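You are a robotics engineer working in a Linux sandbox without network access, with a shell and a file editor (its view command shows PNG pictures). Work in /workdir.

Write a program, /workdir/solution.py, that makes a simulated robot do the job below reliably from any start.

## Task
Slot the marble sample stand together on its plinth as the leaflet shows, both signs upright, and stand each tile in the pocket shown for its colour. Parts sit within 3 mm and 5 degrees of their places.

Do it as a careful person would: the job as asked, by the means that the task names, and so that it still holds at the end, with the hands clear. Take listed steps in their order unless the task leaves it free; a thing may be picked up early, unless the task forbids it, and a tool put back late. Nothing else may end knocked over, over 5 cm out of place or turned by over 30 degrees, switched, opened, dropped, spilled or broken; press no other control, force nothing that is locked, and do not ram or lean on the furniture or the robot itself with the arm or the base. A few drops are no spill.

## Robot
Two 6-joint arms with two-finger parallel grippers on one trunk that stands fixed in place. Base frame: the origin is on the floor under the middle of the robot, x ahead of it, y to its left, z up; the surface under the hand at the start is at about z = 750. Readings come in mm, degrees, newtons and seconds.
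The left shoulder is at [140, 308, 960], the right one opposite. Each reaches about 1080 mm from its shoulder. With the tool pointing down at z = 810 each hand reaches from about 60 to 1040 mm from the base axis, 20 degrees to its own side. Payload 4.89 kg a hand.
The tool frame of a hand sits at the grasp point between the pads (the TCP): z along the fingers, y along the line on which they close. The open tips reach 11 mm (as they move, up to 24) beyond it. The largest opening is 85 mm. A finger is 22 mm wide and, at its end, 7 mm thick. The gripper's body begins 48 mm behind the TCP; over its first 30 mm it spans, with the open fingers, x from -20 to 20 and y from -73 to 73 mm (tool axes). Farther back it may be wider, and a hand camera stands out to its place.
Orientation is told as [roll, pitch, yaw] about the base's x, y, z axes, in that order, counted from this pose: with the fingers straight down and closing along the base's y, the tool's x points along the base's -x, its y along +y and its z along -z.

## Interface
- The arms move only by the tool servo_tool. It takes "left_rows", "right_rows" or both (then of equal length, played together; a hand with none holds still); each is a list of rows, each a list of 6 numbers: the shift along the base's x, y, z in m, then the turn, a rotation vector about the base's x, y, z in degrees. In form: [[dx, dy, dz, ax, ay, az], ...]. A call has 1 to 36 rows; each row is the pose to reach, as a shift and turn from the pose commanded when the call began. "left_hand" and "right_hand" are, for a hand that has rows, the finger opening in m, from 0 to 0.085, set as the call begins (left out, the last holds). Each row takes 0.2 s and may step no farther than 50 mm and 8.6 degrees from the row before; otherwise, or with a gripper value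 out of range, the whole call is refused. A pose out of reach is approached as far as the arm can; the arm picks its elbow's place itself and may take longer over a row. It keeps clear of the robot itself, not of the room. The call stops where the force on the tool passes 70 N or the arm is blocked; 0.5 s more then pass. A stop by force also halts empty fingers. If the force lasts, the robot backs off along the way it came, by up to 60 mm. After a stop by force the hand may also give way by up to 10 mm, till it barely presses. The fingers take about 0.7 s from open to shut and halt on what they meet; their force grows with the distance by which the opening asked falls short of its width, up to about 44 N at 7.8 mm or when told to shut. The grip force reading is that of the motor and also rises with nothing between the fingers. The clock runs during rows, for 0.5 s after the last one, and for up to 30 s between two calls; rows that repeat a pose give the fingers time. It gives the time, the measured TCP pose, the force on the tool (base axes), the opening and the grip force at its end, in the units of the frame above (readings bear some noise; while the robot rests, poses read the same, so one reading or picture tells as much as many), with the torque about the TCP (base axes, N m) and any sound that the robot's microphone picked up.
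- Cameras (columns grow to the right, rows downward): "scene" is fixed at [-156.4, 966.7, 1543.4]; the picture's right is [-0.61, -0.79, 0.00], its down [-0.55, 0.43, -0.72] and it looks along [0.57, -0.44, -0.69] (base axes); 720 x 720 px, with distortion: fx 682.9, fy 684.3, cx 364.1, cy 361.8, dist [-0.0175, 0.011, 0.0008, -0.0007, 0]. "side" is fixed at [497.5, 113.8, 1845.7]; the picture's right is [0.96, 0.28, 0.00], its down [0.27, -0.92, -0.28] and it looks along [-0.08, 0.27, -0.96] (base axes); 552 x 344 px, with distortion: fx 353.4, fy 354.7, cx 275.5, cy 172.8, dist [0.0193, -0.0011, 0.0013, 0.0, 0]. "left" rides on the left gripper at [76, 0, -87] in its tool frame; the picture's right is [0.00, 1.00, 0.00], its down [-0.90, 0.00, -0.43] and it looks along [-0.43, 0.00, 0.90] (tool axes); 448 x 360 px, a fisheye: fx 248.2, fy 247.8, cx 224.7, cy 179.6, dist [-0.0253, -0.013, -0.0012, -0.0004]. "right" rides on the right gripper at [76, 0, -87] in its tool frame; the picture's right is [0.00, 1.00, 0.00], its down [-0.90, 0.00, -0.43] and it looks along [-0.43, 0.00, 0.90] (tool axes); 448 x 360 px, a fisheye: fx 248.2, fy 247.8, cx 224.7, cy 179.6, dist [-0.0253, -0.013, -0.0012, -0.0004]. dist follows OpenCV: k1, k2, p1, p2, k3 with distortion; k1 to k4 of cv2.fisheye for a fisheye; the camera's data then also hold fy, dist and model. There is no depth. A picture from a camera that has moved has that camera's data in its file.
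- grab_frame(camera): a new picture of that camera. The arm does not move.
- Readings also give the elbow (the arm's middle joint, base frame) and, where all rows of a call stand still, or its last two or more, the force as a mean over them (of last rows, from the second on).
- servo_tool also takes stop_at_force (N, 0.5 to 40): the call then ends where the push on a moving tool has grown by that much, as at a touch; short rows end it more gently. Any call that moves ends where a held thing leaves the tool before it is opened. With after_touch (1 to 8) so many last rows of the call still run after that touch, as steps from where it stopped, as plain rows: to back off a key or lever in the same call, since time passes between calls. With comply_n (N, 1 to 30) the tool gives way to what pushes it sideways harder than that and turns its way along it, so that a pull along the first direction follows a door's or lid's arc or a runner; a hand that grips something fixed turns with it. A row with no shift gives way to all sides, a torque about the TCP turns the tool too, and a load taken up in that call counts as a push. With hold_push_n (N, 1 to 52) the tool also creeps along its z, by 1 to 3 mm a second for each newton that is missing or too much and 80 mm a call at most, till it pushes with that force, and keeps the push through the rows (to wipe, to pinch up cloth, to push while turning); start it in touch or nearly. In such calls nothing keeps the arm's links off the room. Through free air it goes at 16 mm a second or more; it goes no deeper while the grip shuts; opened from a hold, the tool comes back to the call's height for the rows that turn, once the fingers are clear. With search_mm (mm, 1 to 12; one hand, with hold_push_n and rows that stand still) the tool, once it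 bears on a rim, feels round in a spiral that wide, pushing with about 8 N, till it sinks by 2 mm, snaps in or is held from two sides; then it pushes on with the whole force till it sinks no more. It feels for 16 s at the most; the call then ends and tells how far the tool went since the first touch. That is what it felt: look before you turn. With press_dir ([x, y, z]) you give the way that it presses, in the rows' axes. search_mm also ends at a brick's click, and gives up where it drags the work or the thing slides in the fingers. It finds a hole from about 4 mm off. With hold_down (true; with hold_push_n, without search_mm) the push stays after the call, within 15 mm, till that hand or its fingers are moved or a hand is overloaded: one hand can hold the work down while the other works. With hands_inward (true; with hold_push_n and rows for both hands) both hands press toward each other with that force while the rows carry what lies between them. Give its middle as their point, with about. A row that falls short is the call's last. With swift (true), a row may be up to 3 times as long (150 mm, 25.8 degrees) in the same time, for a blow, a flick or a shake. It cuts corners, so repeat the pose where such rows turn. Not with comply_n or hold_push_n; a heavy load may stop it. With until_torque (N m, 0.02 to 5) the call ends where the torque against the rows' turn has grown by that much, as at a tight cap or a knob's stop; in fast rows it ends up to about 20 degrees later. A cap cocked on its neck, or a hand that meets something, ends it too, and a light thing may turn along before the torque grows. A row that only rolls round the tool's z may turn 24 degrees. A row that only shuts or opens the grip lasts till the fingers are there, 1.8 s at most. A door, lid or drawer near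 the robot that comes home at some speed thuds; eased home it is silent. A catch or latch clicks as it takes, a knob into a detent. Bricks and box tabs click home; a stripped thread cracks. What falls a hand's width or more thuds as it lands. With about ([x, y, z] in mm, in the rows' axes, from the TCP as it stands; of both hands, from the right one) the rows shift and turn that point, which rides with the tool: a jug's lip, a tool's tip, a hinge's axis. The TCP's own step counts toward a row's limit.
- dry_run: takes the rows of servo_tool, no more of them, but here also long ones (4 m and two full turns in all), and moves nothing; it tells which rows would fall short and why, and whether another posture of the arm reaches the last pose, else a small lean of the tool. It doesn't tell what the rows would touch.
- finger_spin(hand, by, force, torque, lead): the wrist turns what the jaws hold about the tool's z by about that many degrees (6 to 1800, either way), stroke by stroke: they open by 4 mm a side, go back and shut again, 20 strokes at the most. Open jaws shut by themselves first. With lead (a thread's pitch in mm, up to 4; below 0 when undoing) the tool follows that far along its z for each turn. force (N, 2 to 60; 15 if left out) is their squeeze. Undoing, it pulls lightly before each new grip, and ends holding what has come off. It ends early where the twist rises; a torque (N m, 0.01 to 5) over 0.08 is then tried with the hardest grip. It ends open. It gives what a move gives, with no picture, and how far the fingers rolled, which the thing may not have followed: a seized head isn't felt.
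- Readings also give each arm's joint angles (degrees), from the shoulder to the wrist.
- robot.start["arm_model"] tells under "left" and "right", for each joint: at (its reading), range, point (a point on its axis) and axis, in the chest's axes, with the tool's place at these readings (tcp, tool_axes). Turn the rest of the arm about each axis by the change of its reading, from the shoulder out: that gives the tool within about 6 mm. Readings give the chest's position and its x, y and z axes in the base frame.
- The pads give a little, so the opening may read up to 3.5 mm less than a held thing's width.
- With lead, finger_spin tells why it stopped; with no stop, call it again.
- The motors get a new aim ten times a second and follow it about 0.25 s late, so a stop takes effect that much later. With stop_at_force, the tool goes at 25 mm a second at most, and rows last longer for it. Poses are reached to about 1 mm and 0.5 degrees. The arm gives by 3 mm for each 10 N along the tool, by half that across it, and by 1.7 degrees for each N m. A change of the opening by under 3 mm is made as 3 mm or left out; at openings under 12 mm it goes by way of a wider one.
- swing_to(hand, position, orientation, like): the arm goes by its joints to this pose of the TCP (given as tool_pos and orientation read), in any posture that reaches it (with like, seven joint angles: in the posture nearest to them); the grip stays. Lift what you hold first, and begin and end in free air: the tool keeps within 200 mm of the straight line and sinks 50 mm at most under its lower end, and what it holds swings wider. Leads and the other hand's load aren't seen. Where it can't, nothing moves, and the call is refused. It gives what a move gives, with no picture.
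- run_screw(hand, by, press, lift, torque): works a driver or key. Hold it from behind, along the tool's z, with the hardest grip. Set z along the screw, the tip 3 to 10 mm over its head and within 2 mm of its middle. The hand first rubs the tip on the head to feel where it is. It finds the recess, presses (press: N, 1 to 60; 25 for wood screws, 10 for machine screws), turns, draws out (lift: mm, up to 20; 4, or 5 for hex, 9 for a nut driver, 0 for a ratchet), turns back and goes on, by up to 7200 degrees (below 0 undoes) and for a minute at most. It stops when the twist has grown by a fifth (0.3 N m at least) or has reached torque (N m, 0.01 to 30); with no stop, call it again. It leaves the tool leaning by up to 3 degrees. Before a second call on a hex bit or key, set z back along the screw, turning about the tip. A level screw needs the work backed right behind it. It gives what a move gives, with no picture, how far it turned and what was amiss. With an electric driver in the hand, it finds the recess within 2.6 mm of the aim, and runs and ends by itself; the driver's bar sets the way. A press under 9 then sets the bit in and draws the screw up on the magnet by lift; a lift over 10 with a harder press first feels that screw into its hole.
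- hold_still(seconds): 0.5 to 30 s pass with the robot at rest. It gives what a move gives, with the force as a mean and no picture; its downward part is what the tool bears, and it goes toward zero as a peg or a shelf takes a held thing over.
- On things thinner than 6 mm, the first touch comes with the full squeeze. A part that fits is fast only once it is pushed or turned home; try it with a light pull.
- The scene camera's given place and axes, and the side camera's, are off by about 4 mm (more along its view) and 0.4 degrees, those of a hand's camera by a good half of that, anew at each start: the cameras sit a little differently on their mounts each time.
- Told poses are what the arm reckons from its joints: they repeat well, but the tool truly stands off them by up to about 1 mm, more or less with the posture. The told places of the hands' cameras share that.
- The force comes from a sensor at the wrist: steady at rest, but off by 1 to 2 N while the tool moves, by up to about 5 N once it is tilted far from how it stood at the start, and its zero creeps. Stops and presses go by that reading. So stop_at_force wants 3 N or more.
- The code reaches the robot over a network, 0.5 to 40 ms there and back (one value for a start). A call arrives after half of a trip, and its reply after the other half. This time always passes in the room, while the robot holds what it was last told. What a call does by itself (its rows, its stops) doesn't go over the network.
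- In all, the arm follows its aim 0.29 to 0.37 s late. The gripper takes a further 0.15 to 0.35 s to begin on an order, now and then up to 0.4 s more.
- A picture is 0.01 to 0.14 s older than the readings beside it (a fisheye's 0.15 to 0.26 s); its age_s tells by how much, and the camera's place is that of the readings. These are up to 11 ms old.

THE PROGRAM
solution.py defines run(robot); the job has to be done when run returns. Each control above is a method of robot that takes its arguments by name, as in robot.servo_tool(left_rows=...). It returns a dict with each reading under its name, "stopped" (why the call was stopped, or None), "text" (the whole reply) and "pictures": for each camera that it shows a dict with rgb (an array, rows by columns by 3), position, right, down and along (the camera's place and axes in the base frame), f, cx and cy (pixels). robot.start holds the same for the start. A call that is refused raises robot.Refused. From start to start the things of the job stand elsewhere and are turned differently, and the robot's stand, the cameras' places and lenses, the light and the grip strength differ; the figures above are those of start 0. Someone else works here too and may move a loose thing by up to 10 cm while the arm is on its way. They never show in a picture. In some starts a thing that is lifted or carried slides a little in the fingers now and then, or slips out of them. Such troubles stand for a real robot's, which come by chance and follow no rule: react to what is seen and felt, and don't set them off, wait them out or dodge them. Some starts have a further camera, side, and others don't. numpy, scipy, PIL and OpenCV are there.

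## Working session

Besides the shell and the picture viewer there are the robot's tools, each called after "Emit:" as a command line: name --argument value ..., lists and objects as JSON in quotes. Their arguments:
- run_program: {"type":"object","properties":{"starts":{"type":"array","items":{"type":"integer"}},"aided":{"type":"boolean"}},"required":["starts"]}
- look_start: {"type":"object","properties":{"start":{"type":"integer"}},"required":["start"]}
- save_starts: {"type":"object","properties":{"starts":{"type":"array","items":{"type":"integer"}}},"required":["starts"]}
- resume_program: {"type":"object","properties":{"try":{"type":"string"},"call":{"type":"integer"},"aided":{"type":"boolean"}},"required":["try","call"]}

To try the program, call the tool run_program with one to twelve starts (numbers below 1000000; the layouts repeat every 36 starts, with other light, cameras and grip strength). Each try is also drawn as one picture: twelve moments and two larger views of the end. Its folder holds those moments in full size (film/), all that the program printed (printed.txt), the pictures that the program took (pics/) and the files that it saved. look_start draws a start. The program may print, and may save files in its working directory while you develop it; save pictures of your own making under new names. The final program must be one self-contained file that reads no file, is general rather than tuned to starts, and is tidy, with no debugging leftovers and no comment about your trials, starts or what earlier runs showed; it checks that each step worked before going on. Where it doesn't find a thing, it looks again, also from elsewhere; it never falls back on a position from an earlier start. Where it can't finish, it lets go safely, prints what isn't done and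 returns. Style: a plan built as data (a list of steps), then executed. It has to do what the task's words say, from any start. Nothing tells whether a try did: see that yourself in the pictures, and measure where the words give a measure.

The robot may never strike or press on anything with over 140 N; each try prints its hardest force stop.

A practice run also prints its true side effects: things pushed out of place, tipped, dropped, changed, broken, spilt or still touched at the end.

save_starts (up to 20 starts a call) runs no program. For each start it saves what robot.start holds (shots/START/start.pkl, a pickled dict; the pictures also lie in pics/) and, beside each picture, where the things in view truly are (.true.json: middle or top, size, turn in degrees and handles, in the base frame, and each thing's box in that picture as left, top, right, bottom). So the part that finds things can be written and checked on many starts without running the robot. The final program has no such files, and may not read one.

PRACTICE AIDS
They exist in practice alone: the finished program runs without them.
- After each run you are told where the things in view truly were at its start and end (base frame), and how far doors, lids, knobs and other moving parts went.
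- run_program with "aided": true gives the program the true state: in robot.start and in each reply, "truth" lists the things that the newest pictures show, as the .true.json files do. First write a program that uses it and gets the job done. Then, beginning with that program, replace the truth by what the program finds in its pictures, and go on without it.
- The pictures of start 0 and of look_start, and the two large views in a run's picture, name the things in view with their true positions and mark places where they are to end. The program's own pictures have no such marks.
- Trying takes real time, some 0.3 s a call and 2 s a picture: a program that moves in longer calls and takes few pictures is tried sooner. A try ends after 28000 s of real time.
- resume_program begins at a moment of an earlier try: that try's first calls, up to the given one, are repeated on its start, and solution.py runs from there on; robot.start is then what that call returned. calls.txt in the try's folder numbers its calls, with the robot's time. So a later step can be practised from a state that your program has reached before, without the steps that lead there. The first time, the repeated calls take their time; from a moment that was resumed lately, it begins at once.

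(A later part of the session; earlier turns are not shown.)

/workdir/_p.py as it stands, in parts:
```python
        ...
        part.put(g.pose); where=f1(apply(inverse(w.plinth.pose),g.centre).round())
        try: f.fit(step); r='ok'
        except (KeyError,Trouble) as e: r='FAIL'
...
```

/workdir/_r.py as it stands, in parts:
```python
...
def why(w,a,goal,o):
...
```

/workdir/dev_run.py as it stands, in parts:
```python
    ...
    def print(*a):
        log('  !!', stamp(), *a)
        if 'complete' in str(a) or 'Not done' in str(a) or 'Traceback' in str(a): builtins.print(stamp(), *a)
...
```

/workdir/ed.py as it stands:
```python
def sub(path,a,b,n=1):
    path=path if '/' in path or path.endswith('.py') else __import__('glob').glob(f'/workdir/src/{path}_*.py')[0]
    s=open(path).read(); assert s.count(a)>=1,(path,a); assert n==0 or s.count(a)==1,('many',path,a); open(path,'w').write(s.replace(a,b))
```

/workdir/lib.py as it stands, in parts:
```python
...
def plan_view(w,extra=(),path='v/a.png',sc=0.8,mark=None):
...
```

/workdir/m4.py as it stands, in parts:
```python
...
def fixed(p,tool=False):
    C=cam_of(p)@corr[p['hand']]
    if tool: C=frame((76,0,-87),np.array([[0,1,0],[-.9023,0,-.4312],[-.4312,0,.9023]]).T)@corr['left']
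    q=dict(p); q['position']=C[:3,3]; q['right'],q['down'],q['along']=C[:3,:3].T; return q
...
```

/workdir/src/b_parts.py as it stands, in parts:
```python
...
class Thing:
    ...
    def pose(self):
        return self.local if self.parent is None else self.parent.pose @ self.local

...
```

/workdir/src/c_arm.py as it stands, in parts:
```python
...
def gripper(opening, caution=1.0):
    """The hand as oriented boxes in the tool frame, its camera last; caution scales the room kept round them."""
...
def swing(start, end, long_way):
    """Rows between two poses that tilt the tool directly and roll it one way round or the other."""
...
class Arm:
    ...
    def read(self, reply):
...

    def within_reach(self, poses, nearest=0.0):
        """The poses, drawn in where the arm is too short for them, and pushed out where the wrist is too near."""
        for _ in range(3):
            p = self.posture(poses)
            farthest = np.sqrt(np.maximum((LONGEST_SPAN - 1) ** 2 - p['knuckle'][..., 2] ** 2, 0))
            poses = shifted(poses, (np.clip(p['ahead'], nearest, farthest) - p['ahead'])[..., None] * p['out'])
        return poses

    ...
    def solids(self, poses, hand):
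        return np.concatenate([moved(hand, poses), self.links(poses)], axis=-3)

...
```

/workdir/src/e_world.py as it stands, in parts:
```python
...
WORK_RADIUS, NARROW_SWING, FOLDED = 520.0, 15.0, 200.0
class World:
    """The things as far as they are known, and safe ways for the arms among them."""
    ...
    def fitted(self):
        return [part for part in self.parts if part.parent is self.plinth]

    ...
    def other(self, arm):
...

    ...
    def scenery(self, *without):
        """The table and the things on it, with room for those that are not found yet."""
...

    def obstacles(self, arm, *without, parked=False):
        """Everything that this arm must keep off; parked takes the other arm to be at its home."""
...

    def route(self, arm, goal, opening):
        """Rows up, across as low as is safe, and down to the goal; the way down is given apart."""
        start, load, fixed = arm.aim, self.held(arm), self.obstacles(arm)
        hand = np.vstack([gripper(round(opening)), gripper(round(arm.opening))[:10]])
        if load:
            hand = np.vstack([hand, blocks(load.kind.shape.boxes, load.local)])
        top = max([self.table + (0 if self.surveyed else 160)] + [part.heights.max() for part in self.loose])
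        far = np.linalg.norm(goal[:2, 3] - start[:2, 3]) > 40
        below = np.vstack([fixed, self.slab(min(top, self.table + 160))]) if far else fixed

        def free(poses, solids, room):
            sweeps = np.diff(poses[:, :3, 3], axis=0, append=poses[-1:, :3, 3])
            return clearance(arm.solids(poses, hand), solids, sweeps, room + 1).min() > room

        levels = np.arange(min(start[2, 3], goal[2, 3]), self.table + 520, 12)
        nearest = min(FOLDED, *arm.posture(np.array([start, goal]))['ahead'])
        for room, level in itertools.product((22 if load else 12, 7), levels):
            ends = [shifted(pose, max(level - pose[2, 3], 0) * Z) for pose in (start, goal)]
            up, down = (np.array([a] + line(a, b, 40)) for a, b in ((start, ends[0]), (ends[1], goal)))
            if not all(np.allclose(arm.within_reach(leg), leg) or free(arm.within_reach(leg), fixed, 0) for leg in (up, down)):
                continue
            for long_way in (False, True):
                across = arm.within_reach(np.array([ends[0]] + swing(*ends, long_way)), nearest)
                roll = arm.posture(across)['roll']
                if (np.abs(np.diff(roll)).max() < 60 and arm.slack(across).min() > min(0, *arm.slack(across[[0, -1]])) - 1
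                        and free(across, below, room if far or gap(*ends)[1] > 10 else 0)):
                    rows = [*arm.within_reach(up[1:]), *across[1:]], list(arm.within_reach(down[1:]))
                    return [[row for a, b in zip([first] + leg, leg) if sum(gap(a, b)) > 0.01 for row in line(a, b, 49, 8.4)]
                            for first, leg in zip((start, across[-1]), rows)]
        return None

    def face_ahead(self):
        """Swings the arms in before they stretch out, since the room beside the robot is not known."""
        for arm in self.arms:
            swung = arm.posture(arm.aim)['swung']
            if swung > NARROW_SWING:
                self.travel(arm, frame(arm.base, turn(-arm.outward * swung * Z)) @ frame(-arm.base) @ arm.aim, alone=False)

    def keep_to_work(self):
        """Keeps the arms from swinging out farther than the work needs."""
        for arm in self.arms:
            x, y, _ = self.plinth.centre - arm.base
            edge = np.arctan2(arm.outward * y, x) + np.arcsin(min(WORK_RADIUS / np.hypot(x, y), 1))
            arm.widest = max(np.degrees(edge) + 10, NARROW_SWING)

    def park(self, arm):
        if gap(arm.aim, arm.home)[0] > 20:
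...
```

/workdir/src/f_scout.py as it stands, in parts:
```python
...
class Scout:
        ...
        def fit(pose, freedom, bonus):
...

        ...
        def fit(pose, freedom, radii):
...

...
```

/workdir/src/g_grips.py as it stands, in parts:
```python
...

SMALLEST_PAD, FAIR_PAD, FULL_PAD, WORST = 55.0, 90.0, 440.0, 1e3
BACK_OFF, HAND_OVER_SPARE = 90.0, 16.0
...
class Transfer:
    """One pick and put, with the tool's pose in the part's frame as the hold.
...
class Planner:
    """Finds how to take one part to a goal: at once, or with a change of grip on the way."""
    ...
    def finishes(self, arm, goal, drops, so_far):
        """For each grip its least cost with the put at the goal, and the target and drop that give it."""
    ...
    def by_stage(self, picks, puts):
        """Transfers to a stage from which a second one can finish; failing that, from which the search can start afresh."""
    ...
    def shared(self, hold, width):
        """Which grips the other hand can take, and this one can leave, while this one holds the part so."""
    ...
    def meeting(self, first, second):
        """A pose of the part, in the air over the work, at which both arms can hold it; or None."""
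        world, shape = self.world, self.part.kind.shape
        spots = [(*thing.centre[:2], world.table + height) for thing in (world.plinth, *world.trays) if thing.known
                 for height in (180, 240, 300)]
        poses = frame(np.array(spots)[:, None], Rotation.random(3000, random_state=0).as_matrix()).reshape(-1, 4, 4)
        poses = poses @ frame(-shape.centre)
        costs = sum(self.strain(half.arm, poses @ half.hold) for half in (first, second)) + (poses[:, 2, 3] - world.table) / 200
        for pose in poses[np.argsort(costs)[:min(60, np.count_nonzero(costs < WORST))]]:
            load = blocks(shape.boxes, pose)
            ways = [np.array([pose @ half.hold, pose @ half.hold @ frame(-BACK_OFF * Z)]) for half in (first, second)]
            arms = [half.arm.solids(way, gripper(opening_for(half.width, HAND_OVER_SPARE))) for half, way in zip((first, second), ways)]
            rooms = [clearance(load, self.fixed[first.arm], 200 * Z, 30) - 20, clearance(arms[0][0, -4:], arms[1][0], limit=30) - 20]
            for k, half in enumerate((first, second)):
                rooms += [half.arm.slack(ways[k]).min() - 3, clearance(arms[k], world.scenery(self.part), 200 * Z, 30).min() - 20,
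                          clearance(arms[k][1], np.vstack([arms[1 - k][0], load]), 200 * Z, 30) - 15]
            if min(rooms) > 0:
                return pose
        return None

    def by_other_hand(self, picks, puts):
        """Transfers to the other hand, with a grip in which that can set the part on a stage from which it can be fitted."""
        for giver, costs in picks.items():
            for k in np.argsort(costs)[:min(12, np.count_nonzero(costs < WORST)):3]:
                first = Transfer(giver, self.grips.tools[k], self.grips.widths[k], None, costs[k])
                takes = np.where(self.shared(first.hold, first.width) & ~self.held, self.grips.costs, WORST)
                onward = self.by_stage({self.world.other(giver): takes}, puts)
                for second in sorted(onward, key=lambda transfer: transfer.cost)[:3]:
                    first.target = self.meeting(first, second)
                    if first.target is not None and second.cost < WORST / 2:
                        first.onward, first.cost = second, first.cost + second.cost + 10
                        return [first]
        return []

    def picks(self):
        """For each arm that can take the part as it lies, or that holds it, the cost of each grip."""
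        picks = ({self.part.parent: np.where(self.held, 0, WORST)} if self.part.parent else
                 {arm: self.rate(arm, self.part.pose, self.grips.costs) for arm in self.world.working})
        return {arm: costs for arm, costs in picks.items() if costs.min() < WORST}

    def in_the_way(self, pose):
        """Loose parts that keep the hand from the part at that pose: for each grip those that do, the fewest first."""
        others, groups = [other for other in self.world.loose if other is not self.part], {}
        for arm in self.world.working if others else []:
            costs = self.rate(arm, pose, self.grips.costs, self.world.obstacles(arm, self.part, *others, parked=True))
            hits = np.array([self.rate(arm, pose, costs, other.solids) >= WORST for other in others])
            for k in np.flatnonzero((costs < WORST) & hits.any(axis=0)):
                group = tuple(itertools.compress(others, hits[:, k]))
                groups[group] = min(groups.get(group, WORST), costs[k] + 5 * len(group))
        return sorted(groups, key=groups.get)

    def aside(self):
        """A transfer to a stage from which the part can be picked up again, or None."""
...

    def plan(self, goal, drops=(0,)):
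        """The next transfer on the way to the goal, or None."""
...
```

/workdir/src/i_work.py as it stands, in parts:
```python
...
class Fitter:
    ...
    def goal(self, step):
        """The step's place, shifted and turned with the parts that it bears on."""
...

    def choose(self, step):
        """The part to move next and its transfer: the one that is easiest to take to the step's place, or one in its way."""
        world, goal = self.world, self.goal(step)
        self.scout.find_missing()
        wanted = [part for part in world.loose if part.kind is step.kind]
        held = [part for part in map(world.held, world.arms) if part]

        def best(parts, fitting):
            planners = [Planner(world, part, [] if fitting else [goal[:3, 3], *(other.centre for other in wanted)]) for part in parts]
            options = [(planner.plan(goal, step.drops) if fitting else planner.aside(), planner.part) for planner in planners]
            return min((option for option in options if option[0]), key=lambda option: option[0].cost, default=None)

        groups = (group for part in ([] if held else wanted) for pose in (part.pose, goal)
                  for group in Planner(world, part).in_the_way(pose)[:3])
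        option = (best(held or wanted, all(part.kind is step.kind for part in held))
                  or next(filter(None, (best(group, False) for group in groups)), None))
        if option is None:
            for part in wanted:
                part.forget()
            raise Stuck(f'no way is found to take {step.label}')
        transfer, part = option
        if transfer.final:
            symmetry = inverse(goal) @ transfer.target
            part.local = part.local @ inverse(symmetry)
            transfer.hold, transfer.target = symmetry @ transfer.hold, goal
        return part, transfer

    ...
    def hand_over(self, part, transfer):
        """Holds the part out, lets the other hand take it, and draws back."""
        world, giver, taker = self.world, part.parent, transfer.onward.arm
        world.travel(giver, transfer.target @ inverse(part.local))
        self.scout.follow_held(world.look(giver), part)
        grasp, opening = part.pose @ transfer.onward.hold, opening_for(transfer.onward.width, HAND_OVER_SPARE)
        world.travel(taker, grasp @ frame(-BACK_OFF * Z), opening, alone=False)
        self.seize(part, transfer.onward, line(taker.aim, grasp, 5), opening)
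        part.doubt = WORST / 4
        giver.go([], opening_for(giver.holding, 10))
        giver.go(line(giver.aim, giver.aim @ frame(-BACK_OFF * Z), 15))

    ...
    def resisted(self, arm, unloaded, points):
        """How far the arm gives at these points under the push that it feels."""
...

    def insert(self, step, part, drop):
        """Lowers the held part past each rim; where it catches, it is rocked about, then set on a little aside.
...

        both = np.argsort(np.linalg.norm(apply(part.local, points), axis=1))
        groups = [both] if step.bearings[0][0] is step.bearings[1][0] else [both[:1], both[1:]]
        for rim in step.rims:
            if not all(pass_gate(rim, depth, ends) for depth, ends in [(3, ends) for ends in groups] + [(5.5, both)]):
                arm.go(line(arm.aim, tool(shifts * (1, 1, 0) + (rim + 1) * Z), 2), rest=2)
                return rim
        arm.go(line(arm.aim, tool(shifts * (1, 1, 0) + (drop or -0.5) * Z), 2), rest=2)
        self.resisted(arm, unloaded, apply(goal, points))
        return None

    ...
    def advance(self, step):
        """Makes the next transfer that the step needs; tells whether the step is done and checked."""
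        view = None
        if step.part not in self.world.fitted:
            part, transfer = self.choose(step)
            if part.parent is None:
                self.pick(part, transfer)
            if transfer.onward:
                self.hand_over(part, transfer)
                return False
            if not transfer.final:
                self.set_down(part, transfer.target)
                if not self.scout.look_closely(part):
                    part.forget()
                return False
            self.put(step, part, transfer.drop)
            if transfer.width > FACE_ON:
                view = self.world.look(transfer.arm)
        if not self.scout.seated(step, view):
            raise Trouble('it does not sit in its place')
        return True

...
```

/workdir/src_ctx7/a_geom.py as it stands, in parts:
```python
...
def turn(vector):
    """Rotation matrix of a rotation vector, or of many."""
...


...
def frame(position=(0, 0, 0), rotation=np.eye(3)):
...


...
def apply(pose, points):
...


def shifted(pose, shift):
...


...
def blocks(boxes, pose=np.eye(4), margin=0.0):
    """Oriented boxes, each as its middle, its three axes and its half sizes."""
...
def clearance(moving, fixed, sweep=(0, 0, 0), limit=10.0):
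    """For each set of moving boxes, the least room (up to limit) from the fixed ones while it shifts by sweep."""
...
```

View /workdir/v/a.png

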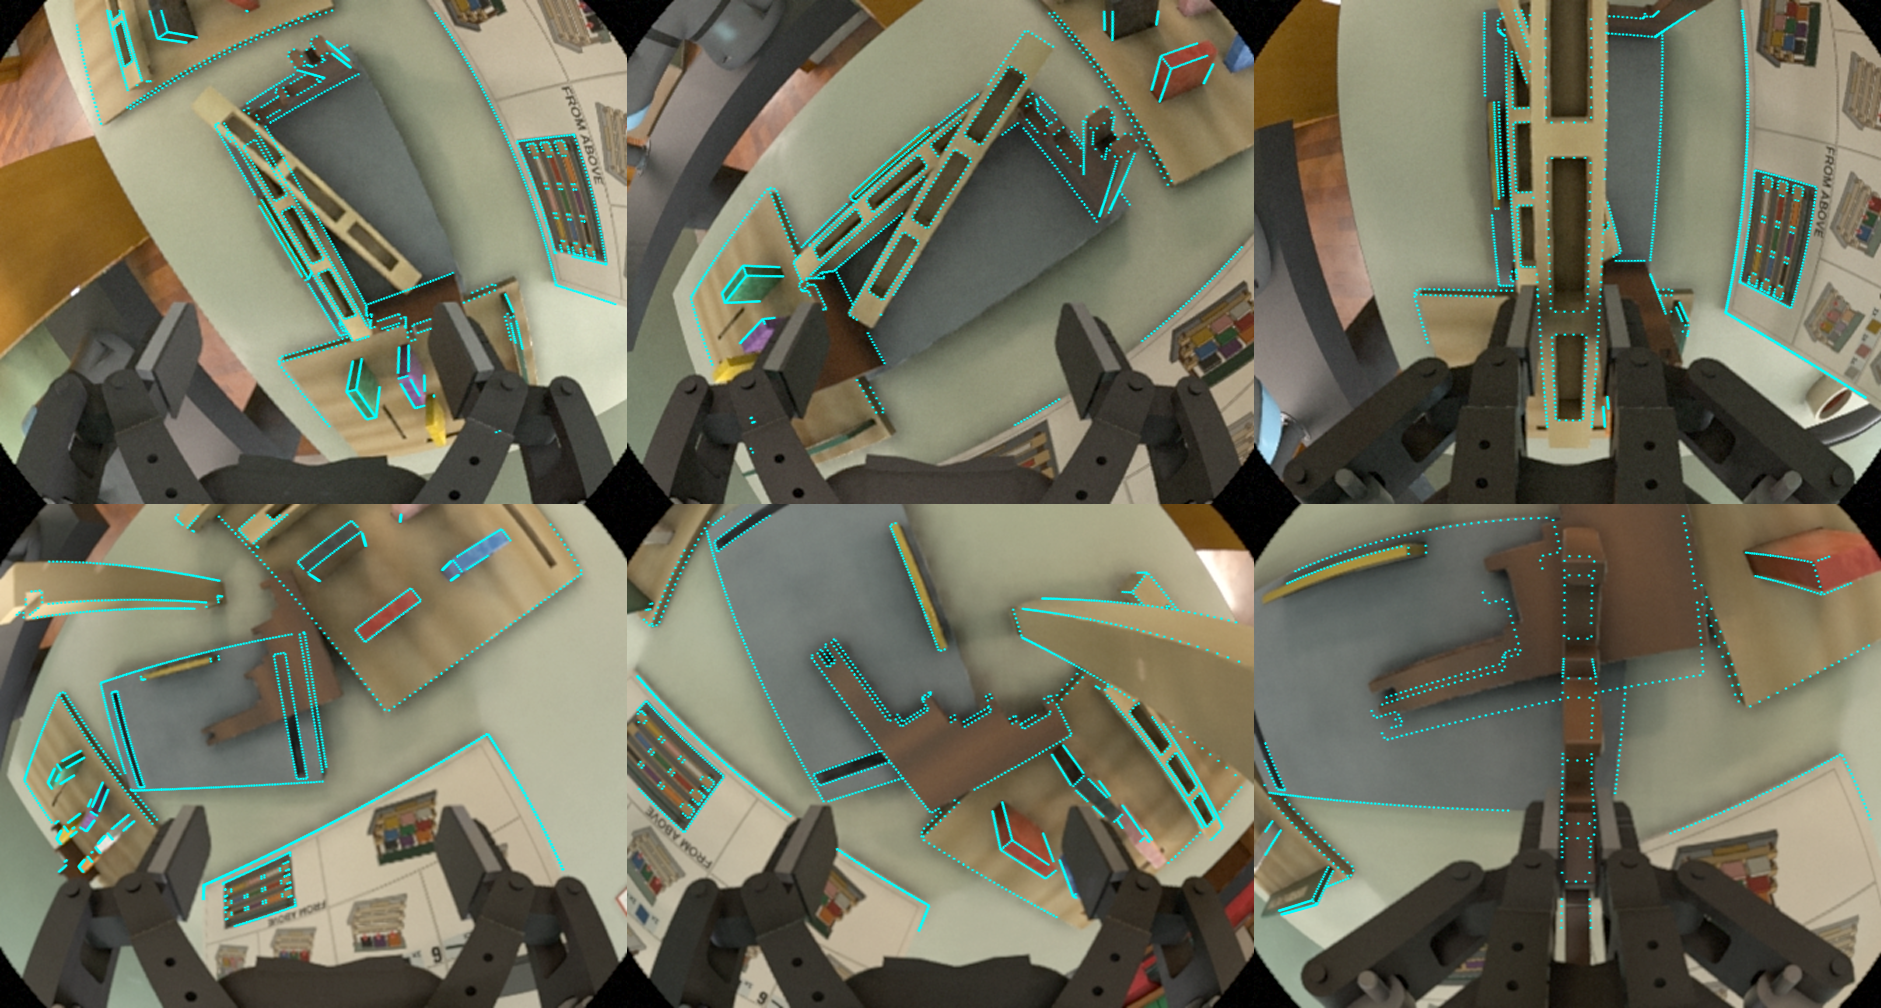

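```bash
cd /workdir && cat > /tmp/e4.py <<'E'
from ed import sub
sub('src/c_arm.py','''    def within_reach(self''','''    def swung(self, pose, angle):
        """The pose after the whole arm has swung outward by an angle."""
        return frame(self.base, turn(self.outward * angle * Z)) @ frame(-self.base) @ pose

    def within_reach(self''')
sub('src/e_world.py',"frame(arm.base, turn(-arm.outward * swung * Z)) @ frame(-arm.base) @ arm.aim","arm.swung(arm.aim, -swung)")
sub('src/e_world.py','''        """Keeps the arms from swinging out farther than the work needs."""''','''        """Keeps the arms from swinging out farther than the work needs, and parks them well apart within that."""''')
sub('src/e_world.py','''            arm.widest = max(np.degrees(edge) + 10, NARROW_SWING)
''','''            arm.widest = max(np.degrees(edge) + 10, NARROW_SWING)
            arm.home = arm.swung(arm.home, np.clip(arm.widest - 30, 0, 55))
''')
sub('src/e_world.py','''        start, load, fixed = arm.aim, self.held(arm), self.obstacles(arm)
''','''        start, load, fixed, other = arm.aim, self.held(arm), self.obstacles(arm), self.other(arm)
        beside = other.solids(other.pose, gripper(round(other.opening)))
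''')
sub('src/e_world.py','''            if not all(np.allclose(arm.within_reach(leg), leg) or free(arm.within_reach(leg), fixed, 0) for leg in (up, down)):
                continue
''','''            if not all(free(leg, beside if np.allclose(leg, straight) else fixed, 0)
                       for straight in (up, down) for leg in [arm.within_reach(straight)]):
                continue
''')
sub('src/g_grips.py',"clearance(arms[k], world.scenery(self.part), 200 * Z, 30).min() - 20,","clearance(arms[k], self.fixed[half.arm], 200 * Z, 30).min() - 20,")
sub('src/g_grips.py',"costs[k] + 5 * len(group))","costs[k] + sum(other.kind.shape.size.max() / 12 for other in group))")
sub('src/i_work.py','''        wanted = [part for part in world.loose if part.kind is step.kind]
        held = [part for part in map(world.held, world.arms) if part]

        def best(parts, fitting):
            planners = [Planner(world, part, [] if fitting else [goal[:3, 3], *(other.centre for other in wanted)]) for part in parts]
            options = [(planner.plan(goal, step.drops) if fitting else planner.aside(), planner.part) for planner in planners]
            return min((option for option in options if option[0]), key=lambda option: option[0].cost, default=None)

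        groups = (group for part in ([] if held else wanted) for pose in (part.pose, goal)
                  for group in Planner(world, part).in_the_way(pose)[:3])
        option = (best(held or wanted, all(part.kind is step.kind for part in held))
                  or next(filter(None, (best(group, False) for group in groups)), None))
''','''        held = [part for part in map(world.held, world.arms) if part]
        covering = [part for part in world.loose if clearance(blocks(step.kind.shape.boxes, goal), part.solids, 80 * Z) < 3]
        wanted = covering or [part for part in world.loose if part.kind is step.kind]
        ready = len(held + covering) <= 1 and all(part.kind is step.kind for part in held + covering)

        def best(parts, fitting):
            """Parts that have been lost come first, as they may lie where they will be in the way."""
            options = [(Planner(world, part).plan(goal, step.drops) if fitting else
                        Planner(world, part, [goal[:3, 3], *(other.centre for other in wanted)]).aside(), part) for part in parts]
            return min((option for option in options if option[0]), default=None,
                       key=lambda option: (option[1].last_seen is None, option[0].cost))

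        groups = (group for part in ([] if held else wanted) for pose in (part.pose, goal)[:1 + ready]
                  for group in Planner(world, part).in_the_way(pose)[:3])
        option = best(held or wanted, ready) or next(filter(None, (best(group, False) for group in groups)), None)
''')
sub('src/i_work.py','''                self.hand_over(part, transfer)
                return False
''','''                self.hand_over(part, transfer)
                transfer = transfer.onward
''')
sub('src/i_work.py','''        self.resisted(arm, unloaded, apply(goal, points))
        return None''','''        return None''')
E
python /tmp/e4.py; (timeout 550 python _d.py 17 32:15:0 33:15:0 31:67:4 > /tmp/o1 2>&1 & timeout 550 python _d.py 17 34:82:6 35:15:0 35:53:1 > /tmp/o2 2>&1; wait); cat /tmp/o1 /tmp/o2 | cut -c1-170
```

```text
32:15:0 lF1w5 | lF0w10 | lF0w10 | lF1w22 | lF0w22 | lF0w22 | lF0w6 | lF0w54 | lF0w54 | lF5w54 | lF0w54 | lF0w54 | lF5w54 | lF0w54 | lF0w54 | lF5w54 | ok
33:15:0 lH18w26 lF1w5 | lF0w10 | lF0w10 | lF1w22 | lF0w22 | lF0w22 | lF0w6 | lF0w54 | lF0w54 | lF5w54 | lF0w54 | lF0w54 | lF5w54 | lF0w54 | lF0w54 | lF5w54 | ok
31:67:4 lF1w22 | lF0w22 | lF0w6 | lF0w54 | lF0w54 | lF5w54 | lF0w54 | lF0w54 | lF5w54 | lF0w54 | lF0w54 | lF5w54 | ok
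34:82:6 lH20w50 lF1w6 | lF1w54 | lF1w54 | lF5w54 | lF0w54 | lF0w54 | lF5w54 | lF0w54 | lF0w54 | lF5w54 | ok
35:15:0 <rai>lS10w22 lF1w5 | lF0w10 | lF0w10 | lF1w22 | lF0w22 | lF3w22 | lF0w6 | lF0w54 | lF0w54 | lF5w54 | lF0w54 | lF0w54 | lF5w54 | lF0w54 | lF0w54 | lF5w54 | ok
35:53:1 lF13w18 | lF0w10 | lF1w22 | lF0w22 | lF3w22 | lF0w6 | lF0w54 | lF0w54 | lF5w54 | lF0w54 | lF0w54 | lF5w54 | lF0w54 | lF0w54 | lF5w54 | ok
```

```bash
cd /workdir && export OMP_NUM_THREADS=1; (for k in plate side; do timeout 1500 python _p.py 15 $k 4 4 6 12 15 16 21 22; done > /tmp/o1 2>&1 & for k in header rail tile; do timeout 1000 python _p.py 15 $k 3 8 10 13 18 16 21; done > /tmp/o2 2>&1; wait); cat /tmp/o1 /tmp/o2 | sed -E 's/w[0-9]+//g; s/\.0//g; s/the //g' | cut -c1-110 > /tmp/o3; grep -c ' ok$' /tmp/o3; grep -v ' ok$' /tmp/o3 | uniq -c | head -50
```

```text
101
      1 4 brass plate (159 -69 3) STUCK FAIL
      1 brass plate: right arm finds no free way
      1 8 header sign (19 64 23) STUCK FAIL
      1 13 header sign (300 28 15) <ora>rS4 rS517 rS510 rS514 rS509 rS523 rS523 rS516 rS511 rS509 rS524 rS513 rS518 rS
      1 21 header sign (45 79 23) STUCK FAIL
      1 21 header sign (52 138 3) STUCK FAIL
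      1 8 white tile (-4 74 26) STUCK FAIL
      1 8 green tile (0 15 26) STUCK FAIL
      1 8 black tile (-8 84 26) STUCK FAIL
      1 16 white tile (-46 57 26) STUCK FAIL
```

```bash
cd /workdir && cat > /tmp/e5.py <<'E'
from ed import sub
sub('src/g_grips.py','''        """Transfers to the other hand, with a grip in which that can set the part on a stage from which it can be fitted."""''','''        """Transfers to the other hand, with a grip in which that can fit the part, better by way of a stage than at once."""''')
sub('src/g_grips.py','''                takes = np.where(self.shared(first.hold, first.width) & ~self.held, self.grips.costs, WORST)
                onward = self.by_stage({self.world.other(giver): takes}, puts)
                for second in sorted(onward, key=lambda transfer: transfer.cost)[:3]:
                    first.target = self.meeting(first, second)
                    if first.target is not None and second.cost < WORST / 2:
''','''                taker, takes = self.world.other(giver), WORST * (~self.shared(first.hold, first.width) | self.held)
                onward = sorted(self.by_stage({taker: takes + self.grips.costs}, puts), key=lambda transfer: transfer.cost)[:3]
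                onward.append(replace(self.transfer(taker, takes + puts.get(taker, WORST), None), final=True))
                for second in (second for second in onward if second.cost < WORST / 2):
                    first.target = self.meeting(first, second)
                    if first.target is not None:
''')
sub('src/i_work.py','''                transfer = transfer.onward
''','''                transfer = transfer.onward
                if transfer.final:
                    return False
''')
E
python /tmp/e5.py; (timeout 560 python _p.py 15 header 3 13 21 12 > /tmp/o1 2>&1 & timeout 560 python _p.py 15 header 6 16  > /tmp/o2 2>&1; wait); cat /tmp/o1 /tmp/o2 | sed -E 's/w[0-9]+//g; s/\.0//g; s/the //g' | cut -c1-110
```

```text
13 header sign (300 28 15) <ora>rS4 rS517 rS510 rS514 rS509 rS523 rS523 rS516 rS511 rS509 rS524 rS513 rS518 rS
13 header sign (319 64 15) rH20 rF0 ok
13 header sign (338 44 15) rH20 rF0 ok
21 header sign (45 79 23) STUCK FAIL
21 header sign (74 86 23) rH19 rF0 ok
21 header sign (52 138 3) STUCK FAIL
12 header sign (296 87 15) rH19 rF0 ok
12 header sign (195 122 3) STUCK FAIL
12 header sign (266 86 15) rH19 rF0 ok
16 header sign (-51 199 15) lH19 lF0 ok
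16 header sign (-48 254 15) <whi>lS2 lH20 lF0 ok
16 header sign (-60 304 15) lH20 lF0 ok
16 header sign (-82 201 15) lH19 lF0 ok
16 header sign (-66 226 15) lH19 lF0 ok
16 header sign (-54 84 23) rH17 lF0 ok
```

```bash
cd /workdir && cat > /tmp/q.py <<'E'
import sys; sys.path.insert(0,'/workdir')
src=open('/workdir/_p.py').read().replace("try: f.fit(step); r='ok'","""if n==int(os.environ['K']):
            for _ in range(int(os.environ.get('ADV',0))): f.advance(step)
            P=Planner(w,part); pk=P.picks(); print(where,{a.name:((c<WORST).sum(),c.min().round(1)) for a,c in pk.items()},[[p.name for p in g] for g in P.in_the_way(part.pose)][:3])
            puts={a:P.finishes(a,f.goal(step),step.drops,P.grips.costs)[0] for a in w.working}; print({a.name:(c<WORST).sum() for a,c in puts.items()})
            for giver,costs in pk.items():
                for k in np.argsort(costs)[:min(12,np.count_nonzero(costs<WORST))]:
                    sh=P.shared(P.grips.tools[k],P.grips.widths[k]); print(P.grips.tools[k][:3,2].round(1),P.grips.tools[k][:3,3].round(),sh.sum(),(sh&(puts[w.other(giver)]<WORST)).sum())
            plan_view(w,mark=part,sc=.6); sys.exit()
        continue
        try: pass""")
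exec(src)
E
K=0 ADV=1 python /tmp/q.py 15 header 3 13;  cp v/a.png v/b.png; K=1 python /tmp/q.py 15 header 3 12; python -c "
import cv2,numpy as np
cv2.imwrite('v/a.png',np.hstack([cv2.imread('v/b.png'),cv2.imread('v/a.png')]))"
```

```text
(300.0 28.0 15.0) {'right': (np.int64(14), np.float64(2.7))} [['white tile']]
{'left': np.int64(0), 'right': np.int64(320)}
[-0. -1.  0.] [30. 20. 25.] 514 0
[-0. -1.  0.] [60. 20. 25.] 518 0
[-0. -1.  0.] [60. 20. 25.] 518 0
[-0. -1.  0.] [30. 20. 25.] 514 0
[-0.1 -1.   0. ] [33. 19. 25.] 524 0
[ 0.1 -1.   0. ] [27. 19. 25.] 506 0
[-0.1 -1.   0. ] [-27.  19.  25.] 506 0
[-0.1 -1.   0. ] [63. 19. 25.] 536 0
[-0.1 -1.   0. ] [63. 19. 25.] 536 0
[ 0.1 -1.   0. ] [57. 19. 25.] 505 0
[ 0.1 -1.   0. ] [57. 19. 25.] 505 0
[-0.1 -1.   0. ] [33. 19. 25.] 524 0
(195.0 122.0 3.0) {} []
{'left': np.int64(0), 'right': np.int64(320)}
```

View /workdir/v/a.png

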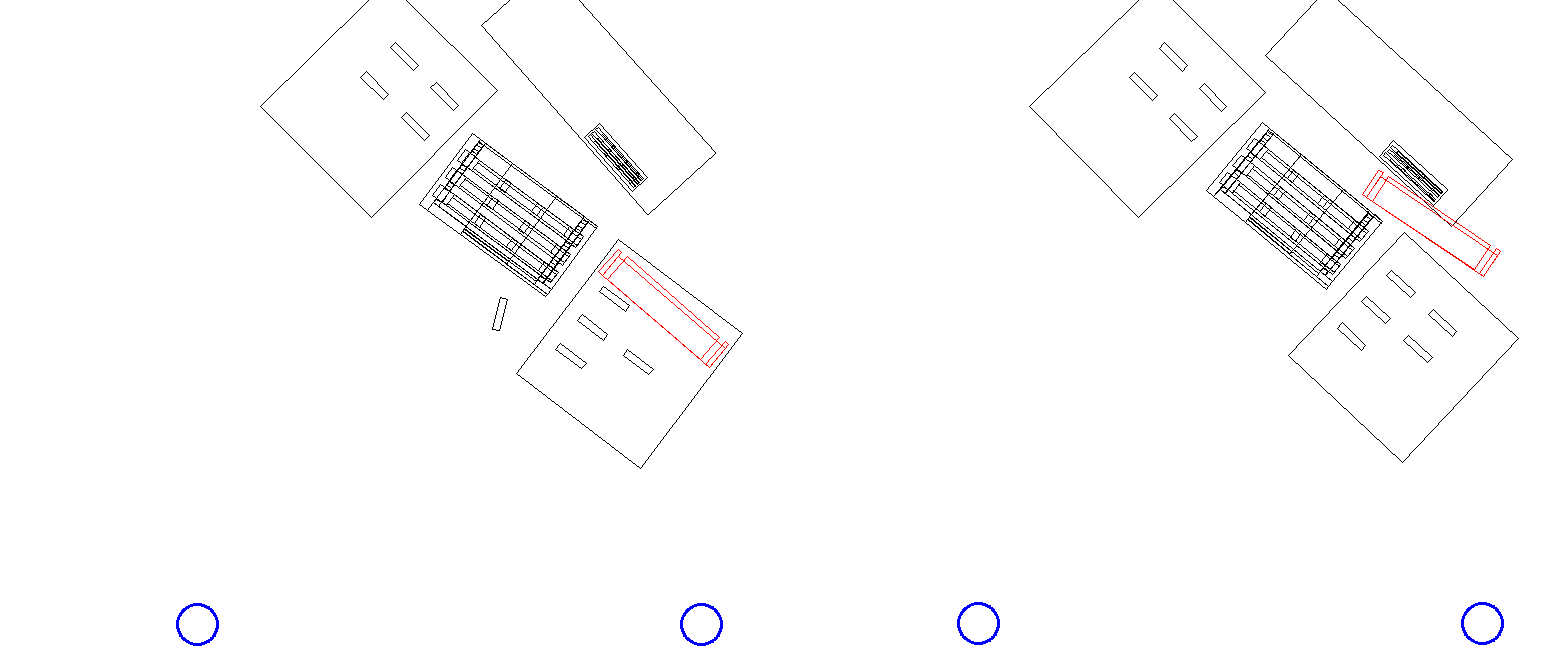

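```bash
cd /workdir && cat > /tmp/e6.py <<'E'
from ed import sub
s=open('src/g_grips.py').read()
a=s.index('    def by_other_hand'); b=s.index('    def picks(self)')
s=s[:a]+'''    def by_other_hand(self, picks, puts):
        """Transfers to the other hand, in a grip to go on with: by way of a stage, at once, or else by handing back."""
        options = []
        for giver, costs in picks.items():
            for k in np.argsort(costs)[:min(12, np.count_nonzero(costs < WORST)):3]:
                first = Transfer(giver, self.grips.tools[k], self.grips.widths[k], None, costs[k])
                taker, takes = self.world.other(giver), WORST * (~self.shared(first.hold, first.width) | self.held)
                onward = sorted(self.by_stage({taker: takes + self.grips.costs}, puts), key=lambda transfer: transfer.cost)[:3]
                onward.append(self.transfer(taker, takes + np.minimum(puts.get(taker, WORST), LAST_RESORT + self.grips.costs), None))
                for second in (second for second in onward if second.cost < WORST / 2):
                    meeting = self.meeting(first, second)
                    if meeting is not None:
                        options.append(replace(first, target=meeting, onward=second, cost=first.cost + second.cost + 10))
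                        break
                if any(option.cost < LAST_RESORT for option in options):
                    return options
        return options

'''+s[b:]
open('src/g_grips.py','w').write(s)
sub('src/g_grips.py',"SMALLEST_PAD, FAIR_PAD, FULL_PAD, WORST = 55.0, 90.0, 440.0, 1e3","SMALLEST_PAD, FAIR_PAD, FULL_PAD = 55.0, 90.0, 440.0\nLAST_RESORT, WORST = 250.0, 1e3")
sub('src/i_work.py',"part.doubt = WORST / 4","part.doubt = LAST_RESORT")
sub('src/i_work.py','''                if transfer.final:
                    return False
''','''                if transfer.target is None:
                    return False
''')
E
python /tmp/e6.py; (timeout 560 python _p.py 15 header 2 13 > /tmp/o1 2>&1 & timeout 560 python _p.py 15 plate 3 13 18  > /tmp/o2 2>&1; wait); cat /tmp/o1 /tmp/o2 | sed -E 's/w[0-9]+//g; s/\.0//g; s/the //g' | cut -c1-110
```

```text
13 header sign (300 28 15) <ora>rS4(4s) rH263 lH20 rF0 ok
13 header sign (319 64 15) rH20 rF0 ok
13 brass plate (70 -74 23) lH18 lF1 ok
13 brass plate (107 -94 3) lH21 lF1 ok
13 brass plate (20 -36 23) lH18 lF1 ok
brass plate: right arm finds no free way
18 brass plate (-25 -36 23) lH19 rS8 lF1 ok
brass plate: right arm finds no free way
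18 brass plate (51 52 23) lH19 rS8 lF1 ok
brass plate: right arm finds no way back
brass plate: right arm finds no way back
brass plate: right arm finds no way back
brass plate: right arm finds no way back
brass plate: right arm finds no way back
brass plate: right arm finds no way back
brass plate: right arm finds no way back
brass plate: right arm finds no way back
brass plate: right arm finds no way back
brass plate: right arm finds no way back
brass plate: right arm finds no way back
brass plate: right arm finds no way back
brass plate: right arm finds no way back
brass plate: right arm finds no way back
brass plate: right arm finds no way back
brass plate: right arm finds no way back
brass plate: right arm finds no way back
brass plate: right arm finds no way back
brass plate: right arm finds no way back
brass plate: right arm finds no way back
brass plate: right arm finds no way back
brass plate: right arm finds no way back
brass plate: right arm finds no way back
18 brass plate (122 66 23) lH18 lF1 lF1 lF1 lF1 lF1 lF1 lF1 lF1 lF1 lF1 lF1 lF1 lF1 lF1 lF1 lF1 lF1 lF1 lF1 lF
```

```bash
cd /workdir && cat > /tmp/q.py <<'E'
import sys; sys.path.insert(0,'/workdir')
from _r import *
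orig=World.route; seen=[]
def route(w,a,goal,o):
    r=orig(w,a,goal,o)
    if r is None and (a.name,tuple(goal[:3,3].round(-1))) not in seen:
        seen.append((a.name,tuple(goal[:3,3].round(-1)))); print('--',a.name,'other at',w.other(a).pose[:3,3].round()); why(w,a,goal,o)
    return r
World.route=route
exec(open('/workdir/_p.py').read())
E
python /tmp/q.py 15 plate 3 18 | grep -v 'no way back' | cut -c1-150
```

```text
-- right other at [ 399.  671. 1100.]
start [414. 169. 961.] [ 0.57  0.38 -0.73] {'ahead': 450, 'stretch': 464, 'swung': -52, 'bend': 177, 'lean': -13, 'roll': 77} 38.0
goal [380. 545. 792.] [ 0.16  0.59 -0.79] {'ahead': 779, 'stretch': 780, 'swung': -62, 'bend': 147, 'lean': 8, 'roll': 10} 8.0
961 0 11 slack 4.4 at 10 {'stretch': 791, 'bend': 132, 'lean': 8, 'roll': 10} droll 7.0 otherarm 20
961 1 44 slack -7.3 at 15 {'stretch': 574, 'bend': 165, 'lean': -7, 'roll': 178} droll 353.0 otherarm 20
1050 0 11 slack 0.3 at 10 {'stretch': 803, 'bend': 122, 'lean': 8, 'roll': 10} droll 7.0 otherarm 7
1050 1 44 slack -7.3 at 15 {'stretch': 600, 'bend': 153, 'lean': -7, 'roll': 178} droll 353.0 otherarm 7
1150 0 11 slack 0.3 at 9 {'stretch': 803, 'bend': 114, 'lean': 5, 'roll': 17} droll 7.0 otherarm 8
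1150 1 44 slack -7.3 at 15 {'stretch': 642, 'bend': 140, 'lean': -7, 'roll': 178} droll 353.0 otherarm 8
the brass plate: the right arm finds no free way
18 the brass plate (-25.0 -36.0 23.0) lH19w26 rS8w5 lF1w5 ok
the brass plate: the right arm finds no free way
18 the brass plate (51.0 52.0 23.0) lH19w26 rS8w5 lF1w5 ok
-- right other at [ 399.  671. 1100.]
start [384. 549. 811.] [ 0.3   0.53 -0.79] {'ahead': 789, 'stretch': 789, 'swung': -65, 'bend': 144, 'lean': -3, 'roll': -4} 5.0
goal [ 460. -286. 1100.] [ 0.  0. -1.] {'ahead': 300, 'stretch': 486, 'swung': 0, 'bend': 95, 'lean': 0, 'roll': 0} 45.0
1100 0 21 slack 0.3 at 0 {'stretch': 803, 'bend': 119, 'lean': -3, 'roll': -4} droll 2.0 otherarm -25
1100 1 43 slack -5.4 at 23 {'stretch': 564, 'bend': 117, 'lean': 6, 'roll': -176} droll 351.0 otherarm -25
1050 0 22 slack 0.3 at 0 {'stretch': 803, 'bend': 122, 'lean': -3, 'roll': -4} droll 2.0 otherarm -25
1050 1 43 slack -5.4 at 23 {'stretch': 550, 'bend': 121, 'lean': 6, 'roll': -176} droll 351.0 otherarm -25
1150 0 21 slack 0.3 at 0 {'stretch': 803, 'bend': 115, 'lean': -3, 'roll': -4} droll 2.0 otherarm -23
1150 1 43 slack -5.4 at 23 {'stretch': 596, 'bend': 110, 'lean': 6, 'roll': -176} droll 351.0 otherarm -23
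18 the brass plate (122.0 66.0 23.0) lH18w26 lF1w5 lF1w5 lF1w5 lF1w5 lF1w5 lF1w5 lF1w5 lF1w5 lF1w5 lF1w5 lF1w5 lF1w5 lF1w5 lF1w5 lF1w5 lF1w5 lF1w5 lF1
```

```bash
cd /workdir && cat > /tmp/q.py <<'E'
import sys; sys.path.insert(0,'/workdir')
from _r import *
orig=World.route; seen=[]
def route(w,a,goal,o):
    r=orig(w,a,goal,o)
    if r is None and (a.name,tuple(goal[:3,3].round(-1))) not in seen:
        seen.append((a.name,tuple(goal[:3,3].round(-1)))); b=w.other(a); B=b.solids(b.pose,gripper(85,4)); H=gripper(20)
        for level in (850,950,1050):
            ends=[shifted(pose,max(level-pose[2,3],0)*Z) for pose in (a.aim,goal)]; P=a.within_reach(np.array([ends[0]]+swing(*ends,0))); S=a.solids(P,H)
            C=np.array([[clearance(S[:,i:i+1],B[j:j+1],limit=60) for j in range(len(B))] for i in range(S.shape[1])]); i,j,k=np.unravel_index(C.argmin(),C.shape)
            print(level,'own',i-S.shape[1],'other',j-len(B),'row',k,len(P),C.min().round(),S[k,i,0].round(),B[j,0].round(), 'scene',clearance(S,w.scenery(w.held(a)),limit=60).min().round())
    return r
World.route=route
exec(open('/workdir/_p.py').read())
E
python /tmp/q.py 15 plate 3 18 | grep -v 'no way back' | cut -c1-110
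```

```text
850 own -7 other -4 row 5 11 38.0 [ 322.  258. 1062.] [ 127.  283. 1298.] scene 53.0
950 own -7 other -4 row 7 11 20.0 [ 332.  325. 1112.] [ 127.  283. 1298.] scene 60.0
1050 own -1 other -4 row 10 11 7.0 [ 310.  341. 1196.] [ 127.  283. 1298.] scene 60.0
the brass plate: the right arm finds no free way
18 the brass plate (-25.0 -36.0 23.0) lH19w26 rS8w5 lF1w5 ok
the brass plate: the right arm finds no free way
18 the brass plate (51.0 52.0 23.0) lH19w26 rS8w5 lF1w5 ok
850 own -7 other -4 row 3 22 43.0 [ 342.  338. 1055.] [ 127.  283. 1298.] scene 47.0
950 own -7 other -4 row 2 22 9.0 [ 336.  373. 1130.] [ 127.  283. 1298.] scene 60.0
1050 own -1 other -4 row 0 22 -25.0 [ 277.  351. 1195.] [ 127.  283. 1298.] scene 60.0
18 the brass plate (122.0 66.0 23.0) lH18w26 lF1w5 lF1w5 lF1w5 lF1w5 lF1w5 lF1w5 lF1w5 lF1w5 lF1w5 lF1w5 lF1w5
```

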